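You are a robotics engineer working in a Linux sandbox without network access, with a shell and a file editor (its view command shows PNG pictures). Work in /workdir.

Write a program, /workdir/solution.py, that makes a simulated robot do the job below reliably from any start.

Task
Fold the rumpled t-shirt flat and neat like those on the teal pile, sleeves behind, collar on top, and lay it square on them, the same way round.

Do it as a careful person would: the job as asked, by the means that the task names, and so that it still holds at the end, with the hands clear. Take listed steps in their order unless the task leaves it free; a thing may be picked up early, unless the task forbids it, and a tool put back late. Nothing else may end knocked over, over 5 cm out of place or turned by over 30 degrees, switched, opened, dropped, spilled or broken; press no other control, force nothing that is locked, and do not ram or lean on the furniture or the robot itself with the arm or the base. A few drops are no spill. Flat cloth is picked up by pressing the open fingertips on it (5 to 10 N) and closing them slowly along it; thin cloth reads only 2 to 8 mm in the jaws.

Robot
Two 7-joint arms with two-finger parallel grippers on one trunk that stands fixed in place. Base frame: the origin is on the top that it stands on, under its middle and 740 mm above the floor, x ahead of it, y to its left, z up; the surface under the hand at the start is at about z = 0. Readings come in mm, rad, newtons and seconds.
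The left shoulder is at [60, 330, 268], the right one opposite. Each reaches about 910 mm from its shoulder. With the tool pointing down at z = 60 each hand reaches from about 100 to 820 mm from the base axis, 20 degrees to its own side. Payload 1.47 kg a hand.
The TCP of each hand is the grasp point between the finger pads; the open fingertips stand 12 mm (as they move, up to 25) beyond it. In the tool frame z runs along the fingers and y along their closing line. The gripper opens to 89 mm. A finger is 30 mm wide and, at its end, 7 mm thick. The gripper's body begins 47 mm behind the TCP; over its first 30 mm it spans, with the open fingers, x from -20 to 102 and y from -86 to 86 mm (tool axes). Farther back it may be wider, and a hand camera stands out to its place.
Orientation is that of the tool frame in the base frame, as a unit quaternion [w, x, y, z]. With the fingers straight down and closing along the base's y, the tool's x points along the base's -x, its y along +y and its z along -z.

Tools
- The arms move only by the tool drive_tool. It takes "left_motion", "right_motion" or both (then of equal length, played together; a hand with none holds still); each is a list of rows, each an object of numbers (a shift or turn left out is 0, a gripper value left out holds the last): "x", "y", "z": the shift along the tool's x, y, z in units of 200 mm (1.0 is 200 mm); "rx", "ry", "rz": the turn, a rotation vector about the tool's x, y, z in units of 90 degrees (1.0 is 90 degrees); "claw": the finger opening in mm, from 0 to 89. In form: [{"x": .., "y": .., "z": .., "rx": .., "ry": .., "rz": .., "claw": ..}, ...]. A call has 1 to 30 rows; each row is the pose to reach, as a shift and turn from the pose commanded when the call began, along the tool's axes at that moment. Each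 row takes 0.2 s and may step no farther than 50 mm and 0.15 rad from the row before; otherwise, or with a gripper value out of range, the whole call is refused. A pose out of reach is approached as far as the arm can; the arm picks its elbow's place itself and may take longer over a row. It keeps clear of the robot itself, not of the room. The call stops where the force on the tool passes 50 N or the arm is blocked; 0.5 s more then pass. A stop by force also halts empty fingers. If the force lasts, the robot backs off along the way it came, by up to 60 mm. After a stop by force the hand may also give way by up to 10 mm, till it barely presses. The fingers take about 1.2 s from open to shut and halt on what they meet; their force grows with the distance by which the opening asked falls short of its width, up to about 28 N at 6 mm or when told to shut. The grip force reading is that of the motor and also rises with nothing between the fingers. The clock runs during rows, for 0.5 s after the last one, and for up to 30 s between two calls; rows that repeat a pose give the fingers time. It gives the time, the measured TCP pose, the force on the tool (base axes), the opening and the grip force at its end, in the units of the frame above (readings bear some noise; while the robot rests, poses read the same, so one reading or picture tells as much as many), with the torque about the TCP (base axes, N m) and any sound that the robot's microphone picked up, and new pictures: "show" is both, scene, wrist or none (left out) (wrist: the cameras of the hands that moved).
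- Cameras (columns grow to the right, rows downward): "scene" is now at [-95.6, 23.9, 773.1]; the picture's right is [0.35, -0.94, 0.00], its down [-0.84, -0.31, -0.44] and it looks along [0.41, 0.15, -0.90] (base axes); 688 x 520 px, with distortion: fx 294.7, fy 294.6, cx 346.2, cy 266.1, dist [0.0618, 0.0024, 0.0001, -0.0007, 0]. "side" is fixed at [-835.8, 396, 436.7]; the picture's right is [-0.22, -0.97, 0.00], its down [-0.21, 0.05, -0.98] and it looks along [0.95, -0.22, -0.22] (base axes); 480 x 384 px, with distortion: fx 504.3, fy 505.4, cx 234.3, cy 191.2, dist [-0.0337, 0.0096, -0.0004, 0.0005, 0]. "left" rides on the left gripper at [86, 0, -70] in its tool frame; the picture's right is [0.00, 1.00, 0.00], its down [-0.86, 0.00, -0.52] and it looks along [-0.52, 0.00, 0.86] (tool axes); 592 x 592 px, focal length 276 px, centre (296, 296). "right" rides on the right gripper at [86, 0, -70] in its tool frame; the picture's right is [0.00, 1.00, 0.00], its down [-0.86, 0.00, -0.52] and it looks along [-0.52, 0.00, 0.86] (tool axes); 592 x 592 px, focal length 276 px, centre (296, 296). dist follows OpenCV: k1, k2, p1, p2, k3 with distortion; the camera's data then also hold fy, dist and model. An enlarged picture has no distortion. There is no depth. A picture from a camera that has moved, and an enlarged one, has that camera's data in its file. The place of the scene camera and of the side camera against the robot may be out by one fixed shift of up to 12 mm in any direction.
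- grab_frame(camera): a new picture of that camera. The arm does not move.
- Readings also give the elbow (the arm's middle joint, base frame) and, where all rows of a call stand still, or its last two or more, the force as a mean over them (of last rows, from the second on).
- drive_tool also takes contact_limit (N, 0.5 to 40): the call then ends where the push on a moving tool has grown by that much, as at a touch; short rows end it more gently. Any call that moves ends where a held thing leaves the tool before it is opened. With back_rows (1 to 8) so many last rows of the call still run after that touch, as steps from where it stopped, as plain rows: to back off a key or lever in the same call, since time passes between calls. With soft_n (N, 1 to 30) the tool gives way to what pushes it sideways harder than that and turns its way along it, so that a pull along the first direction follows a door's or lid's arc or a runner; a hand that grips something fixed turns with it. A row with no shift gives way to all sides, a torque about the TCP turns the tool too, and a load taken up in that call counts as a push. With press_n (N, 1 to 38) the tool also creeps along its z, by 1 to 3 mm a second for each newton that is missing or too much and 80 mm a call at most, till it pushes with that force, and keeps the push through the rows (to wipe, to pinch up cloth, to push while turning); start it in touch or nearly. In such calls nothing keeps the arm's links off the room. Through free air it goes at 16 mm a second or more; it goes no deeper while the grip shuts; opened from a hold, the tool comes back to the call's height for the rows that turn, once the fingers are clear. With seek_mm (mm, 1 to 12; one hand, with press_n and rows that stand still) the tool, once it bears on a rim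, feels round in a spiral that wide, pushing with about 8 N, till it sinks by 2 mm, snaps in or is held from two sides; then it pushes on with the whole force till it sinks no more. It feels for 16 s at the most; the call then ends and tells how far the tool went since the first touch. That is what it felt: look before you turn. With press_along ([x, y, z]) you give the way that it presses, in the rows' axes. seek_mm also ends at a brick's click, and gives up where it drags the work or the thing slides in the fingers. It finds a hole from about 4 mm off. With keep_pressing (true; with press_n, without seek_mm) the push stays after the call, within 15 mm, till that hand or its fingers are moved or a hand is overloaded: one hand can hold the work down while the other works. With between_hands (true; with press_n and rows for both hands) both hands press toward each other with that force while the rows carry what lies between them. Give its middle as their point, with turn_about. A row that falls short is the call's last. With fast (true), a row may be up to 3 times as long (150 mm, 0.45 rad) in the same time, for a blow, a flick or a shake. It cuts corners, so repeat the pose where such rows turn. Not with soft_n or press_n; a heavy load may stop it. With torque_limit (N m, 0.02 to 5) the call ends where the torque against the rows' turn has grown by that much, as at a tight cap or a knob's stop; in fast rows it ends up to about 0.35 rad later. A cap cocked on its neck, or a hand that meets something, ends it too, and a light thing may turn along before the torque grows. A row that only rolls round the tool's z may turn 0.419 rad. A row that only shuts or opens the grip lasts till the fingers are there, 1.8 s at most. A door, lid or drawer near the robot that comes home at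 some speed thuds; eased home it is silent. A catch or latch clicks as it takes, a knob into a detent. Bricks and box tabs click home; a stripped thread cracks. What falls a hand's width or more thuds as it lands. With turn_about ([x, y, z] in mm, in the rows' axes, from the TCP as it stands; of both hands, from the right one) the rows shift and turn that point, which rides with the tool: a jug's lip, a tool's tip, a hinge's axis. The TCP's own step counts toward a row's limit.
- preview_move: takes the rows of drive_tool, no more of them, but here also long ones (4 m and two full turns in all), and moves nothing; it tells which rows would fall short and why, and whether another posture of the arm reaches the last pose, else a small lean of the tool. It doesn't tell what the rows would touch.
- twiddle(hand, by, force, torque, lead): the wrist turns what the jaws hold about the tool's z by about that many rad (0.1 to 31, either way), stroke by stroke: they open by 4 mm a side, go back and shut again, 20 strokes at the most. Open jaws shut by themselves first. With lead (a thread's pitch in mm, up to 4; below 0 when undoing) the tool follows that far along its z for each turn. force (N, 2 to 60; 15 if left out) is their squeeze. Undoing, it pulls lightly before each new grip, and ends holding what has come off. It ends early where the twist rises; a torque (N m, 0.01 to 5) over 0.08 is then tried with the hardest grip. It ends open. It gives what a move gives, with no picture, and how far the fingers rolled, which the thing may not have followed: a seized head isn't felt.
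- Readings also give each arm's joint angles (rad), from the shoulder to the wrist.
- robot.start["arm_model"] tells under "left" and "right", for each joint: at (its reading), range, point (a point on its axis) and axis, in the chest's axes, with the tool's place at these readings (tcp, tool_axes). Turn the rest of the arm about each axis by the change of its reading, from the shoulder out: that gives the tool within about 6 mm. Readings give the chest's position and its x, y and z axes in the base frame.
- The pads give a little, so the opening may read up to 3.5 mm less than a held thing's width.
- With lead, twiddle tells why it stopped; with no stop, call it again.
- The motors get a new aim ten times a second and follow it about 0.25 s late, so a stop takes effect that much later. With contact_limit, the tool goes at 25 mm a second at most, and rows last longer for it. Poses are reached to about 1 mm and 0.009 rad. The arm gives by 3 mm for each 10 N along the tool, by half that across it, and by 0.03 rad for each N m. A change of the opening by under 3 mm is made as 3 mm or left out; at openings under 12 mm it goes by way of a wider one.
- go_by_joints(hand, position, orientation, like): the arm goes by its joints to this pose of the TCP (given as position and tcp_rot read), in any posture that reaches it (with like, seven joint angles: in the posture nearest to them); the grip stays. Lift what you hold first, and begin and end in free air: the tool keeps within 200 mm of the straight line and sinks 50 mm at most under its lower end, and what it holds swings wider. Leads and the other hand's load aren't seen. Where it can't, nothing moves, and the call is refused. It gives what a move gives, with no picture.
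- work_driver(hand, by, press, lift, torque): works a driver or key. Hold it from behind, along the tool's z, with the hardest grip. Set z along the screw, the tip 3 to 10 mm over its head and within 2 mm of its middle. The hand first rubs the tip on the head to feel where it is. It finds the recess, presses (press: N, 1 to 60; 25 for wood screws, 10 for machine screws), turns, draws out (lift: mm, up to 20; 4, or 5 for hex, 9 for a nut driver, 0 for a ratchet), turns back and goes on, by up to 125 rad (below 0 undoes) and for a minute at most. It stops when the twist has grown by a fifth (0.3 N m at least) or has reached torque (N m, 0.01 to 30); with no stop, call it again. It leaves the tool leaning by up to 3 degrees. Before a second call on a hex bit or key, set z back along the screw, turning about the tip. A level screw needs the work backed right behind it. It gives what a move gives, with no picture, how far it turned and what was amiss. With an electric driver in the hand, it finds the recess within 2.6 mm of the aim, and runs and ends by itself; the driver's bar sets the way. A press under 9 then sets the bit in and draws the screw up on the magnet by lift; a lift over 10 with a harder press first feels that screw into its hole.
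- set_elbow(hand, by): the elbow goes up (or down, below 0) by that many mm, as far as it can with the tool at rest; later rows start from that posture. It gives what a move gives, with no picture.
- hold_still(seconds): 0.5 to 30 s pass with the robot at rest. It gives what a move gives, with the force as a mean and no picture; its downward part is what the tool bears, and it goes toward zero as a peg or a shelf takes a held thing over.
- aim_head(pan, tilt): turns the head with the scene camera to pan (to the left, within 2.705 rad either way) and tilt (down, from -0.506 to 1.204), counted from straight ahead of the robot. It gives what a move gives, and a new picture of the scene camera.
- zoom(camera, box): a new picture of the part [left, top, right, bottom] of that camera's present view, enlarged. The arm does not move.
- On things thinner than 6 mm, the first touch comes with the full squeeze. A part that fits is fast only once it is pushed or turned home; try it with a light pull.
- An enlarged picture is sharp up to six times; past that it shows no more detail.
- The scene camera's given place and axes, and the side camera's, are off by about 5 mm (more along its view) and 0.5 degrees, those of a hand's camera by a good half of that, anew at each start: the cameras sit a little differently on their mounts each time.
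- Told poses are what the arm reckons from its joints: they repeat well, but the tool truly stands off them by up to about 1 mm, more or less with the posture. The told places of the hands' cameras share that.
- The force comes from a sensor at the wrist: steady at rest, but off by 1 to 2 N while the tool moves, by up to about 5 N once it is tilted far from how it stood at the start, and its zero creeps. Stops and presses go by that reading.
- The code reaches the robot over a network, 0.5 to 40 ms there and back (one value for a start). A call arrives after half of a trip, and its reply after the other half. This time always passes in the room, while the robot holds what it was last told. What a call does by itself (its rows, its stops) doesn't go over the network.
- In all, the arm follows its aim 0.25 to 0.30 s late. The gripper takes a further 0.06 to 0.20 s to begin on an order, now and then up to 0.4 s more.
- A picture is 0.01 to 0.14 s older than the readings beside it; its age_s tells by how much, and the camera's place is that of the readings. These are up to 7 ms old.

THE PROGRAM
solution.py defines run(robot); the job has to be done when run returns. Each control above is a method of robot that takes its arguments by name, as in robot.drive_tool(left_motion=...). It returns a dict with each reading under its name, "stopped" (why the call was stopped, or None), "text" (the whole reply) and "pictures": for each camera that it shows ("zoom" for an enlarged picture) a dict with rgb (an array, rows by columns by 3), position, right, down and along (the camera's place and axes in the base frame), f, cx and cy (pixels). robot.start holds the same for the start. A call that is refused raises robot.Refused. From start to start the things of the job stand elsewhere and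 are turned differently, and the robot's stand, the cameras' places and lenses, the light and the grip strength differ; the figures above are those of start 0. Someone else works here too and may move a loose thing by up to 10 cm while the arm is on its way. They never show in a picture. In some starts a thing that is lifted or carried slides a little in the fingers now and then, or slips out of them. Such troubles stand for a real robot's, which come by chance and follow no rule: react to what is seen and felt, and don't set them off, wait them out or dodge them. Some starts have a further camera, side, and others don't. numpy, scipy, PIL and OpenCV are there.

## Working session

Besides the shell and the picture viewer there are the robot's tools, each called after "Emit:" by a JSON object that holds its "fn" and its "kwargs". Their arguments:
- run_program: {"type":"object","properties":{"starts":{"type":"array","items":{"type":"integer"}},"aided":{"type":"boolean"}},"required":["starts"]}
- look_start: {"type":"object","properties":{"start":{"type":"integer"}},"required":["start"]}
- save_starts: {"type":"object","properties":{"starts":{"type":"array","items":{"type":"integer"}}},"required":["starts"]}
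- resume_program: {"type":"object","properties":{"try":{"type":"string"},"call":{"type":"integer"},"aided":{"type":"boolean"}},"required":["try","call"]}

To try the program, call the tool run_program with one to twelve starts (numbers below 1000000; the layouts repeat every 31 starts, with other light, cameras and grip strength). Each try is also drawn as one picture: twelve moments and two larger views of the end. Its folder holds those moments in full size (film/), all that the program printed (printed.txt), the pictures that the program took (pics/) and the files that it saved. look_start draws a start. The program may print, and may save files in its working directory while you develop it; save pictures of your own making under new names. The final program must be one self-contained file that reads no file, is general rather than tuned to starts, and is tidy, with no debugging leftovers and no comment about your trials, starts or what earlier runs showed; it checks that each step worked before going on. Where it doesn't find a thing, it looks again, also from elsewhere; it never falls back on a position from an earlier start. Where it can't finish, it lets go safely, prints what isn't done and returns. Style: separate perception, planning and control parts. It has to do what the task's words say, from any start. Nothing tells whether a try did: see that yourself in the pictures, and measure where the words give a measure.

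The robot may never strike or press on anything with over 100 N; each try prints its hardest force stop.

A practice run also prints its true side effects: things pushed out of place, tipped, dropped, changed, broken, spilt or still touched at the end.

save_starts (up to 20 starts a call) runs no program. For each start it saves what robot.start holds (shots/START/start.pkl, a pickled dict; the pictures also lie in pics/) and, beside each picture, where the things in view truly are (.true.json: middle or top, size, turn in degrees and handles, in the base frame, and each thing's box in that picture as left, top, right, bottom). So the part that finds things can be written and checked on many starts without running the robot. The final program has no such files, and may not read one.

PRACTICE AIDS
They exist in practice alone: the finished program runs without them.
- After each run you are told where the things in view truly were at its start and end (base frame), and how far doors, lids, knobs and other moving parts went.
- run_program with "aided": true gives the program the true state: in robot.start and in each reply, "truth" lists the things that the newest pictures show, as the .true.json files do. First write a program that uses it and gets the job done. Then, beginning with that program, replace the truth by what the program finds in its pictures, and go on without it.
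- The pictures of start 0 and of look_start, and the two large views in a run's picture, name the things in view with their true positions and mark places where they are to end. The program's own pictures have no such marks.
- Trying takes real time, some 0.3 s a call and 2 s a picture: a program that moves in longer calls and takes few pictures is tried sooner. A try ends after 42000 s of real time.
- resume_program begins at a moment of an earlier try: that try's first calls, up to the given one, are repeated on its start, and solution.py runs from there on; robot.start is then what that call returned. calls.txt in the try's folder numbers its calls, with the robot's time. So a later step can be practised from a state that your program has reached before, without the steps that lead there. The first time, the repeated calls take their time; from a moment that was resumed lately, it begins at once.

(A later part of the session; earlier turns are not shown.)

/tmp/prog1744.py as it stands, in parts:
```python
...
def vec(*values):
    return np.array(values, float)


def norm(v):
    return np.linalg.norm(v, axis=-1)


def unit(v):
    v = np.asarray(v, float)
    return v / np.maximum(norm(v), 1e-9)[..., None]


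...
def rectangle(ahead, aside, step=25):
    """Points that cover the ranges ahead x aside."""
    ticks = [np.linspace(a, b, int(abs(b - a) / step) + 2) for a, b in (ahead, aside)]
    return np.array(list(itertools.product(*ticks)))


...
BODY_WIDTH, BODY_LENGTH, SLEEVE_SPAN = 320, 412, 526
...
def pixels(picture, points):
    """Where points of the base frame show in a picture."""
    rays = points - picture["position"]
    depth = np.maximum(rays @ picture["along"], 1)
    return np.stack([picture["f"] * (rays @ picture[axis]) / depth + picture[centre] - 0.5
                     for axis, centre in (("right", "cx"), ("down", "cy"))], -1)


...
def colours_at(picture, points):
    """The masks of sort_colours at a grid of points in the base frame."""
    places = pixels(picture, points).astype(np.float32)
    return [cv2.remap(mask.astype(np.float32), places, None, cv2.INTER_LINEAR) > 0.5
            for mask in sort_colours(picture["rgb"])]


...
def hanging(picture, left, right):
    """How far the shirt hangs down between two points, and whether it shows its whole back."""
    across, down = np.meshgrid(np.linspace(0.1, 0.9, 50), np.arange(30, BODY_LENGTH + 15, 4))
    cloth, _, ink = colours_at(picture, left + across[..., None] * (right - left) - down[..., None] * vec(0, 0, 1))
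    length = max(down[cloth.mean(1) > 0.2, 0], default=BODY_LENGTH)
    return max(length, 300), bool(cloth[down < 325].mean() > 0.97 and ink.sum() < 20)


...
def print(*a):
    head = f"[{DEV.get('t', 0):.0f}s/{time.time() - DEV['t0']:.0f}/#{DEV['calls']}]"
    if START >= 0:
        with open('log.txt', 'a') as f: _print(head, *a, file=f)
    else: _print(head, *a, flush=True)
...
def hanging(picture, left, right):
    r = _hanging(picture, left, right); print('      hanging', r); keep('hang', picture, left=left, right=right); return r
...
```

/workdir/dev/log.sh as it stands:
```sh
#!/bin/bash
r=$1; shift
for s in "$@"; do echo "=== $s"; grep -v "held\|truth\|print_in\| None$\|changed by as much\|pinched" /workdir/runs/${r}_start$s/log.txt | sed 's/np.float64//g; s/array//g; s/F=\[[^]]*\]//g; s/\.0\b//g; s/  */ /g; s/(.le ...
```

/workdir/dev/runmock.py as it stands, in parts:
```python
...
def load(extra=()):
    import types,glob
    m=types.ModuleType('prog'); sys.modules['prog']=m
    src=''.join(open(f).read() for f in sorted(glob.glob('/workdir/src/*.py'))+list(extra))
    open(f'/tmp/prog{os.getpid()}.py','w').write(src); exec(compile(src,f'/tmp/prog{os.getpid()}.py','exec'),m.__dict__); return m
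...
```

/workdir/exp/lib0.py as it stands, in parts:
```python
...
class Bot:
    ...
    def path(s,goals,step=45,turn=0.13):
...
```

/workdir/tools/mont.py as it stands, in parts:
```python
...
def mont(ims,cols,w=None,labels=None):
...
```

Emit:
{"fn": "run_program", "kwargs": {"starts": [93,124,119,150,100,112,63,98,107,113,123,70], "aided": true}}

```text
start 93: the program ran to its end; ended at 390 s after 197 calls; force stops 0; side effects: none; picture: runs/018_start93/film.png
truly, at the start (base frame, mm): teal t-shirt middle [209.0, 155.0, 26.0], its own corners (two of the hem, then the upper outer ends) [[226.0, 147.0, 1.0], [194.0, 206.0, 1.0], [173.0, 243.0, 5.0], [273.0, 79.0, 1.0]], the middle of its top edge [212.0, 270.0, 1.0], 24% lying open; folded teal t-shirt middle [239.0, -53.0, 31.0], turned -84.0 degrees; folded teal t-shirt middle [241.0, -58.0, 10.0], turned -87.0 degrees
truly, at the end (base frame, mm): teal t-shirt middle [229.0, -60.0, 54.0], its own corners (two of the hem, then the upper outer ends) [[305.0, -46.0, 44.0], [332.0, -74.0, 43.0], [203.0, -36.0, 43.0], [280.0, -76.0, 56.0]], the middle of its top edge [344.0, -58.0, 43.0], 28% lying open; folded teal t-shirt middle [240.0, -53.0, 31.0], turned -84.0 degrees; folded teal t-shirt middle [242.0, -58.0, 10.0], turned -87.0 degrees

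start 124: the program ran to its end; ended at 861 s after 377 calls; force stops 0; side effects: none; picture: runs/018_start124/film.png
truly, at the start (base frame, mm): teal t-shirt middle [209.0, 155.0, 26.0], its own corners (two of the hem, then the upper outer ends) [[226.0, 147.0, 1.0], [194.0, 206.0, 1.0], [173.0, 243.0, 5.0], [273.0, 79.0, 1.0]], the middle of its top edge [212.0, 270.0, 1.0], 24% lying open; folded teal t-shirt middle [239.0, -53.0, 31.0], turned -84.0 degrees; folded teal t-shirt middle [241.0, -58.0, 10.0], turned -87.0 degrees
truly, at the end (base frame, mm): teal t-shirt middle [224.0, -56.0, 54.0], its own corners (two of the hem, then the upper outer ends) [[291.0, -32.0, 52.0], [302.0, -75.0, 49.0], [257.0, -12.0, 42.0], [243.0, -95.0, 51.0]], the middle of its top edge [353.0, -36.0, 44.0], 30% lying open; folded teal t-shirt middle [241.0, -53.0, 31.0], turned -83.0 degrees; folded teal t-shirt middle [242.0, -58.0, 10.0], turned -87.0 degrees

start 119: the program ran to its end; ended at 744 s after 350 calls; force stops 0; side effects: none; picture: runs/018_start119/film.png
truly, at the start (base frame, mm): teal t-shirt middle [215.0, 167.0, 26.0], its own corners (two of the hem, then the upper outer ends) [[231.0, 158.0, 1.0], [207.0, 220.0, 1.0], [191.0, 259.0, 5.0], [268.0, 84.0, 1.0]], the middle of its top edge [232.0, 281.0, 1.0], 24% lying open; folded teal t-shirt middle [242.0, -106.0, 31.0], turned -85.0 degrees; folded teal t-shirt middle [244.0, -111.0, 10.0], turned -88.0 degrees
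truly, at the end (base frame, mm): teal t-shirt middle [268.0, 224.0, 9.0], its own corners (two of the hem, then the upper outer ends) [[453.0, 121.0, 2.0], [316.0, 43.0, 6.0], [340.0, 199.0, 10.0], [335.0, 384.0, 1.0]], the middle of its top edge [185.0, 354.0, 27.0], 54% lying open; folded teal t-shirt middle [242.0, -106.0, 31.0], turned -85.0 degrees; folded teal t-shirt middle [244.0, -111.0, 10.0], turned -88.0 degrees

start 150: the program ran to its end; ended at 463 s after 229 calls; force stops 0; side effects: none; picture: runs/018_start150/film.png
truly, at the start (base frame, mm): teal t-shirt middle [215.0, 167.0, 26.0], its own corners (two of the hem, then the upper outer ends) [[231.0, 158.0, 1.0], [207.0, 220.0, 1.0], [191.0, 259.0, 5.0], [268.0, 84.0, 1.0]], the middle of its top edge [232.0, 281.0, 1.0], 24% lying open; folded teal t-shirt middle [242.0, -106.0, 31.0], turned -85.0 degrees; folded teal t-shirt middle [244.0, -111.0, 10.0], turned -88.0 degrees
truly, at the end (base frame, mm): teal t-shirt middle [236.0, -112.0, 55.0], its own corners (two of the hem, then the upper outer ends) [[325.0, -68.0, 45.0], [308.0, -103.0, 48.0], [213.0, -82.0, 43.0], [299.0, -133.0, 48.0]], the middle of its top edge [347.0, -128.0, 43.0], 26% lying open; folded teal t-shirt middle [242.0, -106.0, 31.0], turned -85.0 degrees; folded teal t-shirt middle [244.0, -111.0, 10.0], turned -88.0 degrees

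start 100: the program ran to its end; ended at 717 s after 337 calls; force stops 0; side effects: none; picture: runs/018_start100/film.png
truly, at the start (base frame, mm): teal t-shirt middle [213.0, 123.0, 26.0], its own corners (two of the hem, then the upper outer ends) [[230.0, 115.0, 1.0], [203.0, 176.0, 1.0], [185.0, 214.0, 5.0], [271.0, 43.0, 1.0]], the middle of its top edge [226.0, 237.0, 1.0], 24% lying open; folded teal t-shirt middle [268.0, -238.0, 31.0], turned -71.0 degrees; folded teal t-shirt middle [271.0, -243.0, 10.0], turned -74.0 degrees
truly, at the end (base frame, mm): teal t-shirt middle [265.0, -242.0, 56.0], its own corners (two of the hem, then the upper outer ends) [[328.0, -180.0, 50.0], [298.0, -193.0, 54.0], [285.0, -205.0, 43.0], [309.0, -267.0, 52.0]], the middle of its top edge [370.0, -211.0, 43.0], 26% lying open; folded teal t-shirt middle [268.0, -237.0, 31.0], turned -71.0 degrees; folded teal t-shirt middle [271.0, -243.0, 10.0], turned -74.0 degrees

start 112: the program ran to its end; ended at 591 s after 289 calls; force stops 0; side effects: none; picture: runs/018_start112/film.png
truly, at the start (base frame, mm): teal t-shirt middle [209.0, 2.0, 26.0], its own corners (two of the hem, then the upper outer ends) [[224.0, -10.0, 1.0], [207.0, 55.0, 1.0], [195.0, 95.0, 5.0], [253.0, -87.0, 1.0]], the middle of its top edge [239.0, 113.0, 1.0], 24% lying open; folded teal t-shirt middle [275.0, -250.0, 31.0], turned -84.0 degrees; folded teal t-shirt middle [277.0, -254.0, 10.0], turned -86.0 degrees
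truly, at the end (base frame, mm): teal t-shirt middle [265.0, -253.0, 55.0], its own corners (two of the hem, then the upper outer ends) [[358.0, -226.0, 43.0], [358.0, -254.0, 43.0], [256.0, -226.0, 42.0], [298.0, -287.0, 61.0]], the middle of its top edge [373.0, -250.0, 55.0], 26% lying open; folded teal t-shirt middle [275.0, -250.0, 31.0], turned -84.0 degrees; folded teal t-shirt middle [277.0, -254.0, 10.0], turned -86.0 degrees

start 63: the program ran to its end; ended at 377 s after 203 calls; force stops 0; side effects: none; picture: runs/018_start63/film.png
truly, at the start (base frame, mm): teal t-shirt middle [169.0, -30.0, 26.0], its own corners (two of the hem, then the upper outer ends) [[183.0, -43.0, 1.0], [172.0, 23.0, 1.0], [165.0, 64.0, 5.0], [204.0, -122.0, 1.0]], the middle of its top edge [210.0, 77.0, 1.0], 24% lying open; folded teal t-shirt middle [290.0, -231.0, 31.0], turned -88.0 degrees; folded teal t-shirt middle [289.0, -239.0, 10.0], turned -91.0 degrees
truly, at the end (base frame, mm): teal t-shirt middle [268.0, -226.0, 54.0], its own corners (two of the hem, then the upper outer ends) [[370.0, -189.0, 43.0], [343.0, -238.0, 43.0], [284.0, -206.0, 42.0], [307.0, -257.0, 60.0]], the middle of its top edge [378.0, -219.0, 47.0], 28% lying open; folded teal t-shirt middle [290.0, -231.0, 31.0], turned -88.0 degrees; folded teal t-shirt middle [289.0, -239.0, 10.0], turned -91.0 degrees

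start 98: the program ran to its end; ended at 434 s after 224 calls; force stops 0; side effects: none; picture: runs/018_start98/film.png
truly, at the start (base frame, mm): teal t-shirt middle [285.0, -142.0, 26.0], its own corners (two of the hem, then the upper outer ends) [[269.0, -131.0, 1.0], [288.0, -195.0, 1.0], [301.0, -235.0, 5.0], [239.0, -54.0, 1.0]], the middle of its top edge [257.0, -253.0, 1.0], 24% lying open; folded teal t-shirt middle [205.0, 143.0, 31.0], turned 77.0 degrees; folded teal t-shirt middle [209.0, 153.0, 10.0], turned 75.0 degrees
truly, at the end (base frame, mm): teal t-shirt middle [211.0, 146.0, 55.0], its own corners (two of the hem, then the upper outer ends) [[136.0, 109.0, 51.0], [130.0, 154.0, 43.0], [183.0, 127.0, 43.0], [199.0, 182.0, 58.0]], the middle of its top edge [107.0, 178.0, 47.0], 27% lying open; folded teal t-shirt middle [208.0, 152.0, 31.0], turned 76.0 degrees; folded teal t-shirt middle [209.0, 154.0, 10.0], turned 75.0 degrees

start 107: the program ran to its end; ended at 788 s after 280 calls; force stops 0; side effects: none; picture: runs/018_start107/film.png
truly, at the start (base frame, mm): teal t-shirt middle [283.0, -231.0, 26.0], its own corners (two of the hem, then the upper outer ends) [[264.0, -232.0, 1.0], [318.0, -271.0, 1.0], [353.0, -295.0, 5.0], [193.0, -191.0, 1.0]], the middle of its top edge [330.0, -336.0, 1.0], 24% lying open; folded teal t-shirt middle [226.0, 59.0, 31.0], turned 69.0 degrees; folded teal t-shirt middle [232.0, 62.0, 10.0], turned 66.0 degrees
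truly, at the end (base frame, mm): teal t-shirt middle [289.0, -406.0, 18.0], its own corners (two of the hem, then the upper outer ends) [[308.0, -393.0, 2.0], [260.0, -492.0, 1.0], [336.0, -554.0, 10.0], [311.0, -164.0, 7.0]], the middle of its top edge [347.0, -401.0, 2.0], 35% lying open; folded teal t-shirt middle [226.0, 59.0, 31.0], turned 69.0 degrees; folded teal t-shirt middle [232.0, 62.0, 10.0], turned 66.0 degrees

start 113: the program ran to its end; ended at 797 s after 369 calls; force stops 0; side effects: none; picture: runs/018_start113/film.png
truly, at the start (base frame, mm): teal t-shirt middle [124.0, 135.0, 26.0], its own corners (two of the hem, then the upper outer ends) [[106.0, 141.0, 1.0], [142.0, 84.0, 1.0], [165.0, 49.0, 5.0], [56.0, 206.0, 1.0]], the middle of its top edge [128.0, 20.0, 1.0], 24% lying open; folded teal t-shirt middle [98.0, 513.0, 31.0], turned 96.0 degrees; folded teal t-shirt middle [96.0, 517.0, 10.0], turned 93.0 degrees
truly, at the end (base frame, mm): teal t-shirt middle [315.0, -12.0, 17.0], its own corners (two of the hem, then the upper outer ends) [[264.0, -197.0, 2.0], [349.0, -210.0, 15.0], [375.0, 45.0, 5.0], [290.0, 4.0, 1.0]], the middle of its top edge [292.0, 181.0, 2.0], 33% lying open; folded teal t-shirt middle [74.0, 518.0, 31.0], turned 100.0 degrees; folded teal t-shirt middle [85.0, 515.0, 10.0], turned 106.0 degrees

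start 123: the program ran to its end; ended at 421 s after 228 calls; force stops 0; side effects: none; picture: runs/018_start123/film.png
truly, at the start (base frame, mm): teal t-shirt middle [296.0, 214.0, 26.0], its own corners (two of the hem, then the upper outer ends) [[277.0, 215.0, 1.0], [325.0, 169.0, 1.0], [356.0, 140.0, 5.0], [212.0, 267.0, 1.0]], the middle of its top edge [327.0, 103.0, 1.0], 24% lying open; folded teal t-shirt middle [265.0, 497.0, 31.0], turned 121.0 degrees; folded teal t-shirt middle [263.0, 508.0, 10.0], turned 119.0 degrees
truly, at the end (base frame, mm): teal t-shirt middle [272.0, 511.0, 55.0], its own corners (two of the hem, then the upper outer ends) [[214.0, 441.0, 43.0], [218.0, 453.0, 43.0], [250.0, 474.0, 42.0], [237.0, 531.0, 66.0]], the middle of its top edge [185.0, 442.0, 45.0], 27% lying open; folded teal t-shirt middle [262.0, 495.0, 31.0], turned 127.0 degrees; folded teal t-shirt middle [263.0, 498.0, 10.0], turned 126.0 degrees

start 70: the program ran to its end; ended at 501 s after 240 calls; force stops 0; side effects: none; picture: runs/018_start70/film.png
truly, at the start (base frame, mm): teal t-shirt middle [344.0, -280.0, 26.0], its own corners (two of the hem, then the upper outer ends) [[326.0, -275.0, 1.0], [365.0, -329.0, 1.0], [391.0, -362.0, 5.0], [271.0, -214.0, 1.0]], the middle of its top edge [356.0, -394.0, 1.0], 24% lying open; folded teal t-shirt middle [229.0, 81.0, 31.0], turned 65.0 degrees; folded teal t-shirt middle [236.0, 83.0, 10.0], turned 63.0 degrees
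truly, at the end (base frame, mm): teal t-shirt middle [234.0, 78.0, 54.0], its own corners (two of the hem, then the upper outer ends) [[98.0, 54.0, 41.0], [168.0, 107.0, 43.0], [191.0, 71.0, 42.0], [240.0, 116.0, 54.0]], the middle of its top edge [137.0, 113.0, 46.0], 28% lying open; folded teal t-shirt middle [229.0, 81.0, 31.0], turned 65.0 degrees; folded teal t-shirt middle [236.0, 83.0, 10.0], turned 63.0 degrees
```

```bash
cd /workdir; cat > dev/seq.py <<'EOF'
import glob,re,sys
for run in sys.argv[1:]:
  for f in sorted(glob.glob(f'/workdir/runs/{run}_start*/log.txt')):
    out=[]
    for l in open(f):
        if 'ERRAND' in l:
            m=re.search(r'ERRAND ([a-z ]+) (-?\d)',l); n={'draw out':'D','spread':'S','halve':'h','stack':'K'}.get(m[1]) or ('N' if m[2]=='1' else 'H'); out.append(n)
        elif 'hanging' in l and out: out[-1]+='+' if 'True' in l else '-'
        elif 'went wrong' in l: out.append('!')
        elif 'no plan' in l: out.append('x')
        elif 'folded again' in l: out.append('AGAIN')
        elif 'not neat' in l: out.append('UNTIDY')
        elif 'lies folded' in l: out.append('OK')
    s=int(f.split('start')[1].split('/')[0]); print(run,s,'L%d'%(s%31),' '.join(out))
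EOF
python dev/seq.py 018; cat dev/final.py; python dev/final.py 018 93 124 150 100 112 63 98 123 70
```

```text
018 100 L7 D S x D x D S x D S N- H+ N- H+ h K OK
018 107 L14 D S H+ x D S H- N- H- N- x D S D S D
018 112 L19 D S ! D D D S N+ h K OK
018 113 L20 D S H+ D S D S D S N ! N+ h x D
018 119 L26 D S D S x D S H- N+ h K AGAIN D D N-
018 123 L30 D S H+ h K OK
018 124 L0 D S D N- H- D S x D S H- N+ h h K
018 150 L26 D S x D S N+ h K OK
018 63 L1 D S H+ h K OK
018 70 L8 D S H+ h h K OK
018 93 L0 D S N+ h K OK
018 98 L5 D S H+ h K OK
"""final.py run starts... : top-down of the stacked shirt with the true pile's outline"""
import sys; sys.path.insert(0,'/workdir/dev'); from looks import *
import ast
def view(f,c,h,z,mm=0.8,half=170):
    d=load(f); F=Frame(np.array(c[:2]),h); g=F.world(half-np.moveaxis(np.indices((int(2*half/mm),)*2),0,-1)*mm)
    im=cv2.remap(d['pic']['rgb'][...,::-1],pixels(d['pic'],raised(g,z)).astype(np.float32),None,cv2.INTER_CUBIC)
    for m,col in((0,(255,255,255)),(15,(0,0,255))): cv2.rectangle(im,(int((half-94.5-m)/mm),int((half-114.5-m)/mm)),(int((half+94.5+m)/mm),int((half+114.5+m)/mm)),col,1)
    return im
if __name__=='__main__':
  ims=[];lab=[]
  for s in sys.argv[2:]:
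    F=f'/workdir/runs/{sys.argv[1]}_start{s}' if '_' not in s else f'/workdir/runs/{s}'; L=open(F+'/log.txt').read()
    if 'STACKED' not in L: continue
    for g in sorted(glob.glob(F+'/*_final_scene.png')):
        f=F+'/%03d_look.png'%(int(g.split('/')[-1][:3])-1); d=load(f); im=view(f,*d['pile'],52); ims.append(np.clip(im.astype(float)*1.35,0,255).astype(np.uint8)); lab.append(s)
  cv2.imwrite('/workdir/view/a.png',mont(ims,min(4,len(ims)),470,lab))
```

View /workdir/view/a.png

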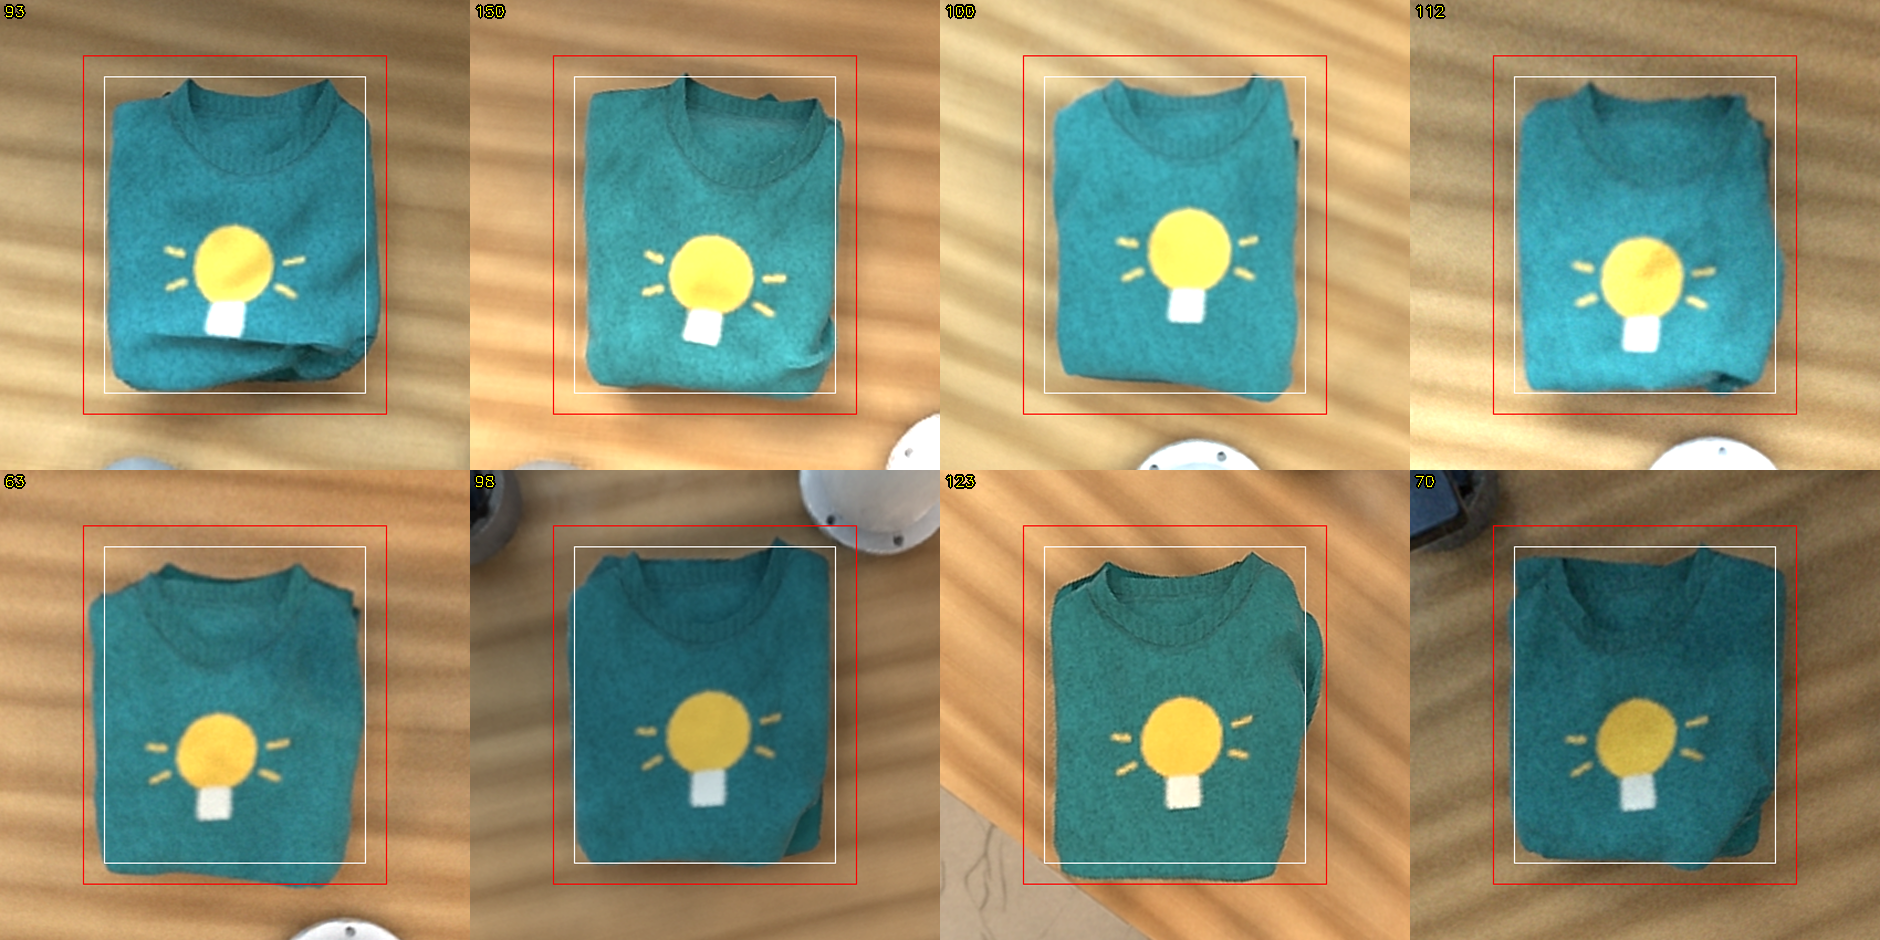

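```bash
cd /workdir; dev/log.sh 018 107 113 119 | grep -v "fitted\|hanging" | cut -c1-170; python dev/states.py 018 107 113 119
```

```text
=== 107
[26s#12] pile (([229.5, 59.9]), (159.6), [('left', 1), ('left', -1), ('right', 1), ('right', -1)]) [([226, 59, 31], 159), ([232, 62, 10], 156)]
[48s#19] pic5 area 361 seen 1.00 len 273
[48s#19] ERRAND draw out 0 ('right',) pinch [ 357. -323. 0.] -45 0 landing [ 311. -132. 550.] [ 311. -627. 25.] -90 
[85s#32] pic6 area 482 seen 1.00 len 427
[85s#32] ERRAND spread 0  pinch [ 305. -432. 0.] 91 392 landing [ 481. -383. 320.] [ 216. -383. 25.] 90 
[148s#52] pic7 area 781 seen 1.00 len 481
[148s#52] hem [[378, -296], [187, -161]]
[148s#52] ERRAND lay -1  pinch [ 283. -229. 0.] 145 233 landing [ 475. -304. 432.] [ 178. -304. 25.] 90 
[203s#74] pic9 area 964 seen 0.77 len 468
[203s#74] body ([275, -307], -3)
[203s#74] fold_line ([352, -315], -3)
[203s#74] an option has no plan
[203s#74] ERRAND draw out 0 ('right',) pinch [ 443. -489. 0.] -50 0 landing [ 311. -672. 550.] [ 311. -177. 25.] 90 
[264s#88] pic10 area 559 seen 1.00 len 475
[264s#88] ERRAND spread 0  pinch [ 271. -365. 0.] 79 440 landing [ 481. -383. 320.] [ 216. -383. 25.] 90 
[332s#111] pic11 area 988 seen 0.78 len 501
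[332s#111] hem [[441, -250], [434, -532]]
[332s#111] ERRAND lay -1  pinch [ 438. -391. 0.] 89 282 landing [ 475. -304. 432.] [ 178. -304. 25.] 90 
[390s#133] pic13 area 956 seen 1.00 len 417
[390s#133] body ([220, -318], -7)
[390s#133] end_places [[406, -214], [339, -458]]
[390s#133] ERRAND lay 1  pinch [ 372. -336. 0.] 75 253 landing [ 480. -304. 417.] [ 178. -304. 25.] 90 
[446s#154] pic15 area 1002 seen 0.82 len 427
[446s#154] body ([310, -330], 175)
[446s#154] end_places [[355, -471], [429, -204]]
[446s#154] ERRAND lay -1  pinch [ 392. -337. 0.] 74 277 landing [ 475. -304. 432.] [ 178. -304. 25.] 90 
[502s#175] pic17 area 887 seen 1.00 len 409
[502s#175] body ([213, -331], -8)
[502s#175] end_places [[399, -232], [323, -473]]
[502s#175] ERRAND lay 1  pinch [ 361. -353. 0.] 72 253 landing [ 480. -304. 417.] [ 178. -304. 25.] 90 
[559s#195] pic19 area 961 seen 0.89 len 424
[559s#195] body ([308, -330], 179)
[559s#195] an option has no plan
[559s#195] ERRAND draw out 0 ('right',) pinch [ 435. -239. 0.] 23 0 landing [ 311. -132. 550.] [ 311. -627. 25.] -90 
[596s#208] pic20 area 689 seen 1.00 len 456
[596s#208] ERRAND spread 0  pinch [ 349. -420. 0.] 79 421 landing [ 481. -383. 320.] [ 216. -383. 25.] 90 
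[651s#229] pic21 area 710 seen 1.00 len 499
[651s#229] ERRAND draw out 0 ('right',) pinch [ 204. -608. 0.] -87 0 landing [ 311. -672. 550.] [ 311. -177. 25.] 90 
[693s#247] pic22 area 582 seen 1.00 len 471
[693s#247] ERRAND spread 0  pinch [ 291. -397. 0.] 88 436 landing [ 481. -383. 320.] [ 216. -383. 25.] 90 
[755s#268] pic23 area 679 seen 1.00 len 471
[755s#268] ERRAND draw out 0 ('right',) pinch [ 301. -604. 0.] -14 0 landing [ 311. -672. 550.] [ 311. -177. 25.] 90 
[788s#280] Not done: the shirt does not lie folded on the pile.
=== 113
[30s#12] pile (([ 97.6, 510.6]), (-173.1), []) [([98, 513, 31], 186), ([96, 517, 10], 183)]
[54s#22] SLIDE [ 98. 511.] [280. 390.]
[88s#39] slid l: [261. 539. 180.] z=[ 0.03 -0.21 -0.98] o=69.9 r: [ 380. -399. 385.] z=[ 0. 0. -1.] o=88.9 
[97s#42] pile (([295.8, 393.5]), (-167.4), [('right', 1)]) [([301, 395, 31], 193), ([286, 388, 10], 189)]
[124s#50] pic10 area 360 seen 0.95 len 270
[124s#50] ERRAND draw out 0 ('right',) pinch [159. 17. 0.] -58 0 landing [311. 241. 550.] [ 311. -254. 25.] -90 
[159s#64] pic12 area 540 seen 0.87 len 441
[159s#64] ERRAND spread 0  pinch [296. -65. 0.] 94 406 landing [423. -29. 320.] [178. -29. 25.] 90 
[206s#85] pic13 area 700 seen 1.00 len 481
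[206s#85] hem [[347, 43], [287, -159]]
[206s#85] ERRAND lay -1  pinch [317. -58. 0.] 73 211 landing [435. 10. 432.] [178. 10. 25.] 90 
[267s#113] pic15 area 1042 seen 0.81 len 453
[267s#113] ERRAND draw out 0 ('right',) pinch [ 392. -156. 0.] -36 0 landing [ 311. -299. 550.] [311. 196. 25.] 90 
[316s#142] pic17 area 518 seen 0.84 len 458
[316s#142] ERRAND spread 0  pinch [320. -13. 0.] 91 423 landing [423. -29. 320.] [178. -29. 25.] 90 
[373s#170] pic19 area 740 seen 0.95 len 494
[373s#170] ERRAND draw out 0 ('right',) pinch [ 305. -110. 0.] -20 0 landing [ 311. -299. 550.] [311. 196. 25.] 90 
[426s#195] pic21 area 543 seen 0.95 len 489
[426s#195] ERRAND spread 0  pinch [328. -27. 0.] 94 454 landing [423. -29. 320.] [178. -29. 25.] 90 
[468s#216] pic22 area 560 seen 0.98 len 524
[468s#216] ERRAND draw out 0 ('right',) pinch [ 227. -239. 0.] -30 0 landing [ 311. -299. 550.] [311. 196. 25.] 90 
[510s#238] pic24 area 624 seen 0.89 len 502
[510s#238] ERRAND spread 0  pinch [276. -30. 0.] 81 467 landing [423. -29. 320.] [178. -29. 25.] 90 
[553s#257] pic25 area 803 seen 0.92 len 552
[553s#257] shoulders [[207, 176], [363, -18]]
[553s#257] hem [[395, -129], [337, 56]]
[553s#257] ERRAND lay 1  pinch [285. 79. 0.] 129 248 landing [420. 10. 417.] [178. 10. 25.] 90 
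[563s#261] ! left hand out of reach, approached as far as the arm can: row 6 (row 6: the arm would meet the other arm; short by 7 mm and 0.017 rad)
[565s#263] ! left hand out of reach, approached as far as the arm can: row 1 (row 1: the arm would meet the other arm; short by 21 mm and 0.07 rad)
[565s#263] A step went wrong: an arm fell short
[571s#268] pic26 area 801 seen 0.93 len 551
[571s#268] shoulders [[206, 176], [363, -18]]
[571s#268] hem [[395, -129], [336, 57]]
[571s#268] ERRAND lay 1  pinch [284. 79. 0.] 129 250 landing [420. 10. 417.] [178. 10. 25.] 90 
[629s#300] pic29 area 862 seen 0.67 len 443
[629s#300] body ([323, -3], 190)
[629s#300] fold_line ([293, 1], 190)
[629s#300] ERRAND halve 1  pinch [293. 1. 0.] 100 245 landing [180. 10. 265.] [392. 10. 12.] 90 
[681s#329] pic33 area 785 seen 0.63 len 402
[681s#329] PACK ([297, -4], 179) length 251 print 108 ('neck', [110, 2], 'own', [[67, 147], [39, -141], [23, -179], [3, 180]])
[681s#329] an option has no plan
[681s#329] ERRAND draw out 0 ('right',) pinch [189. 46. 0.] 174 0 landing [ 311. -299. 550.] [311. 196. 25.] 90 
[722s#344] Not done: the shirt does not lie folded on the pile.
[730s#348] SLIDE [297. 397.] [ 98. 523.]
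[759s#358] slid l: [262. 603. 180.] z=[-0.21 -0.05 -0.98] o=69.2 r: [ 380. -400. 385.] z=[ 0. -0. -1.] o=39.9 
[767s#361] SLIDE [112. 568.] [ 98. 523.]
[794s#366] slid l: [ 64. 669. 180.] z=[ 0.04 -0.2 -0.98] o=69.9 r: [ 380. -400. 385.] z=[ 0. -0. -1.] o=39.9 
=== 119
[24s#9] pile (([ 245.5, -105.5]), (5.4), [('left', 1), ('right', 1)]) [([242, -106, 31], 5), ([244, -111, 10], 2)]
[45s#18] pic5 area 355 seen 1.00 len 271
[45s#18] ERRAND draw out 0 ('left',) pinch [206. 290. 0.] 102 0 landing [482. 280. 550.] [ 482. -215. 25.] 270 
[91s#34] pic6 area 499 seen 1.00 len 409
[91s#34] ERRAND spread 0  pinch [477. -32. 0.] 98 373 landing [539. 324. 320.] [254. 324. 25.] 90 
[144s#54] pic7 area 522 seen 1.00 len 474
[144s#54] ERRAND draw out 0 ('left',) pinch [228. 551. 0.] 117 0 landing [482. 280. 550.] [ 482. -215. 25.] 270 
[189s#73] pic8 area 617 seen 1.00 len 504
[189s#73] ERRAND spread 0  pinch [466. 38. 0.] 94 469 landing [539. 324. 320.] [254. 324. 25.] 90 
[243s#94] pic9 area 979 seen 0.98 len 513
[243s#94] shoulders [[326, 536], [478, 340]]
[243s#94] an option has no plan
[243s#94] ERRAND draw out 0 ('left',) pinch [498. 220. 0.] -36 0 landing [482. 280. 550.] [ 482. -215. 25.] -90 
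[278s#107] pic10 area 572 seen 1.00 len 474
[278s#107] ERRAND spread 0  pinch [495. 14. 0.] 88 439 landing [539. 324. 320.] [254. 324. 25.] 90 
[328s#132] pic11 area 997 seen 0.99 len 492
[328s#132] hem [[480, 219], [431, 486]]
[328s#132] ERRAND lay -1  pinch [455. 352. 0.] 100 271 landing [575. 226. 432.] [178. 226. 25.] 90 
[377s#154] pic13 area 1188 seen 1.00 len 486
[377s#154] body ([272, 239], 2)
[377s#154] end_places [[481, 372], [461, 121]]
[377s#154] ERRAND lay 1  pinch [471. 247. 0.] 85 252 landing [579. 245. 417.] [197. 245. 25.] 90 
[421s#175] pic15 area 1115 seen 1.00 len 445
[421s#175] body ([394, 221], 178)
[421s#175] fold_line ([334, 231], 178)
[421s#175] ERRAND halve 1  pinch [334. 231. 0.] 88 245 landing [218. 245. 265.] [430. 245. 12.] 90 
[468s#198] pic18 area 728 seen 1.00 len 395
[468s#198] pack ([339, 256], 180)
[468s#198] PACK ([339, 256], 180) length 234 print 98 ('neck', [116, 3], 'own', [[16, 185], [40, -113], [-8, -157], [61, 168]])
[480s#204] pile (([ 245.6, -105.8]), (5.1), [('left', 1), ('right', 1)]) [([242, -106, 31], 5), ([244, -111, 10], 2)]
[480s#204] ERRAND stack 0  pinch [365. 166. 0.] 180 140 landing [216. -27. 422.] [216. -37. 56.] 5 
[608s#292] STACKED ['it sticks out over the pile'] 
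[608s#292] seen extent [-143. -105.] [124. 101.] prints [([-19., -2.])]
[608s#292] local corners [[95, -92], [102, 76], [-111, 81], [-115, -101]] neck [114. -6.] own [[23, -16], [-2, -6], [1, 35], [66, 7]]
[608s#295] The shirt has to be folded again: it sticks out over the pile
[608s#295] ERRAND draw out 0 ('left',) pinch [ 246. -106. 67.] 5 0 landing [ 482. -260. 550.] [482. 235. 25.] 90 
[650s#312] pic41 area 450 seen 0.98 len 355
[650s#312] ERRAND draw out 0 ('left',) pinch [580. -47. 0.] 33 0 landing [482. 280. 550.] [ 482. -215. 25.] 0 
[701s#332] pic43 area 786 seen 0.92 len 466
[701s#332] shoulders [[550, 189], [541, -62]]
[701s#332] ERRAND lay 1  pinch [546. 63. 0.] 88 251 landing [579. 245. 417.] [197. 245. 25.] 90 
[744s#350] Not done: the shirt does not lie folded on the pile.
```

View /workdir/view/a.png

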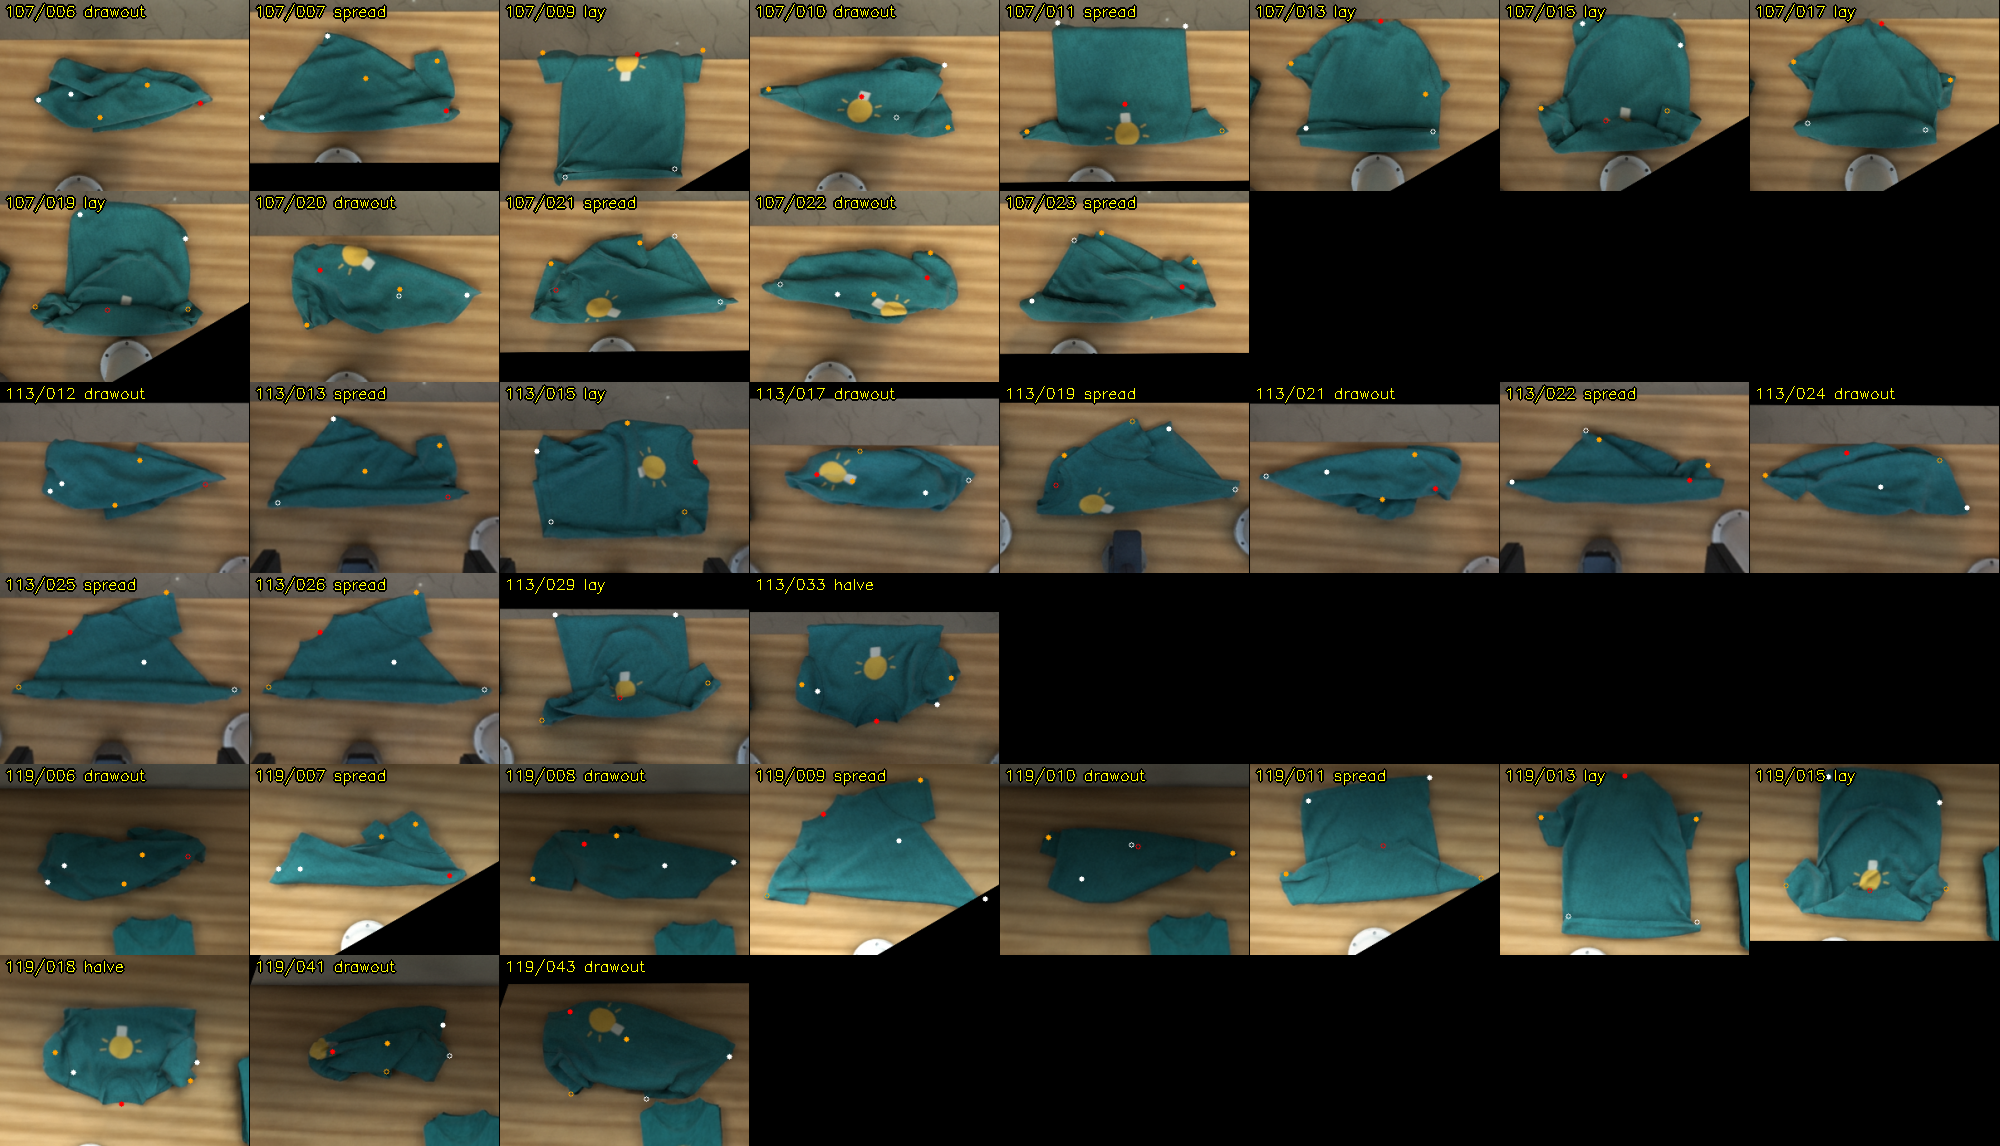

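```bash
cd /workdir; cat > dev/hangs.py <<'EOF'
import sys; sys.path.insert(0,'/workdir/dev'); from looks import *
ims=[];lab=[]
for run in sys.argv[1:]:
  for f in sorted(glob.glob(f'/workdir/runs/{run}*/*_hang.png')):
    d=load(f); l,r=d['left'],d['right']; u=unit(r-l); m=(l+r)/2
    a,dn=np.meshgrid(np.arange(-220,220,2.),np.arange(-20,460,2.))
    im=cv2.remap(d['pic']['rgb'][...,::-1],pixels(d['pic'],m+a[...,None]*u-dn[...,None]*vec(0,0,1)).astype(np.float32),None,cv2.INTER_LINEAR)
    g=norm(r-l); cv2.rectangle(im,(int(110-0.2*g),25),(int(110+0.2*g),172),(0,0,255),1)
    across, down = np.meshgrid(np.linspace(0.1, 0.9, 50), np.arange(30, BODY_LENGTH + 15, 4))
    cloth, _, ink = colours_at(d['pic'], l + across[..., None] * (r - l) - down[..., None] * vec(0, 0, 1))
    ims.append(im); lab.append(f"{f.split('start')[1][:7]} {int(hanging(d['pic'],l,r)[1])} {cloth[down<325].mean():.2f} {ink.sum()}")
cv2.imwrite('/workdir/view/a.png',mont(ims,9,220,lab))
EOF
python dev/hangs.py 018; cp view/a.png view/b.png; python dev/final.py 018 119; ls runs/018_start119/*.png | sed -n 18,45p
```

```text
runs/018_start119/018_look.png
runs/018_start119/019_look.png
runs/018_start119/020_pinched_left.png
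runs/018_start119/021_pinched_right.png
runs/018_start119/022_stack_scene.png
runs/018_start119/023_held.png
runs/018_start119/024_pinched_left.png
runs/018_start119/025_stack_scene.png
runs/018_start119/026_held.png
runs/018_start119/027_stack_scene.png
runs/018_start119/028_held.png
runs/018_start119/029_stack_scene.png
runs/018_start119/030_held.png
runs/018_start119/031_stack_scene.png
runs/018_start119/032_held.png
runs/018_start119/033_stack_scene.png
runs/018_start119/034_held.png
runs/018_start119/035_stack_scene.png
runs/018_start119/036_held.png
runs/018_start119/037_look.png
runs/018_start119/038_final_scene.png
runs/018_start119/039_final_left.png
runs/018_start119/040_final_right.png
runs/018_start119/041_look.png
runs/018_start119/042_look.png
runs/018_start119/043_look.png
runs/018_start119/044_hang.png
runs/018_start119/film.png
```

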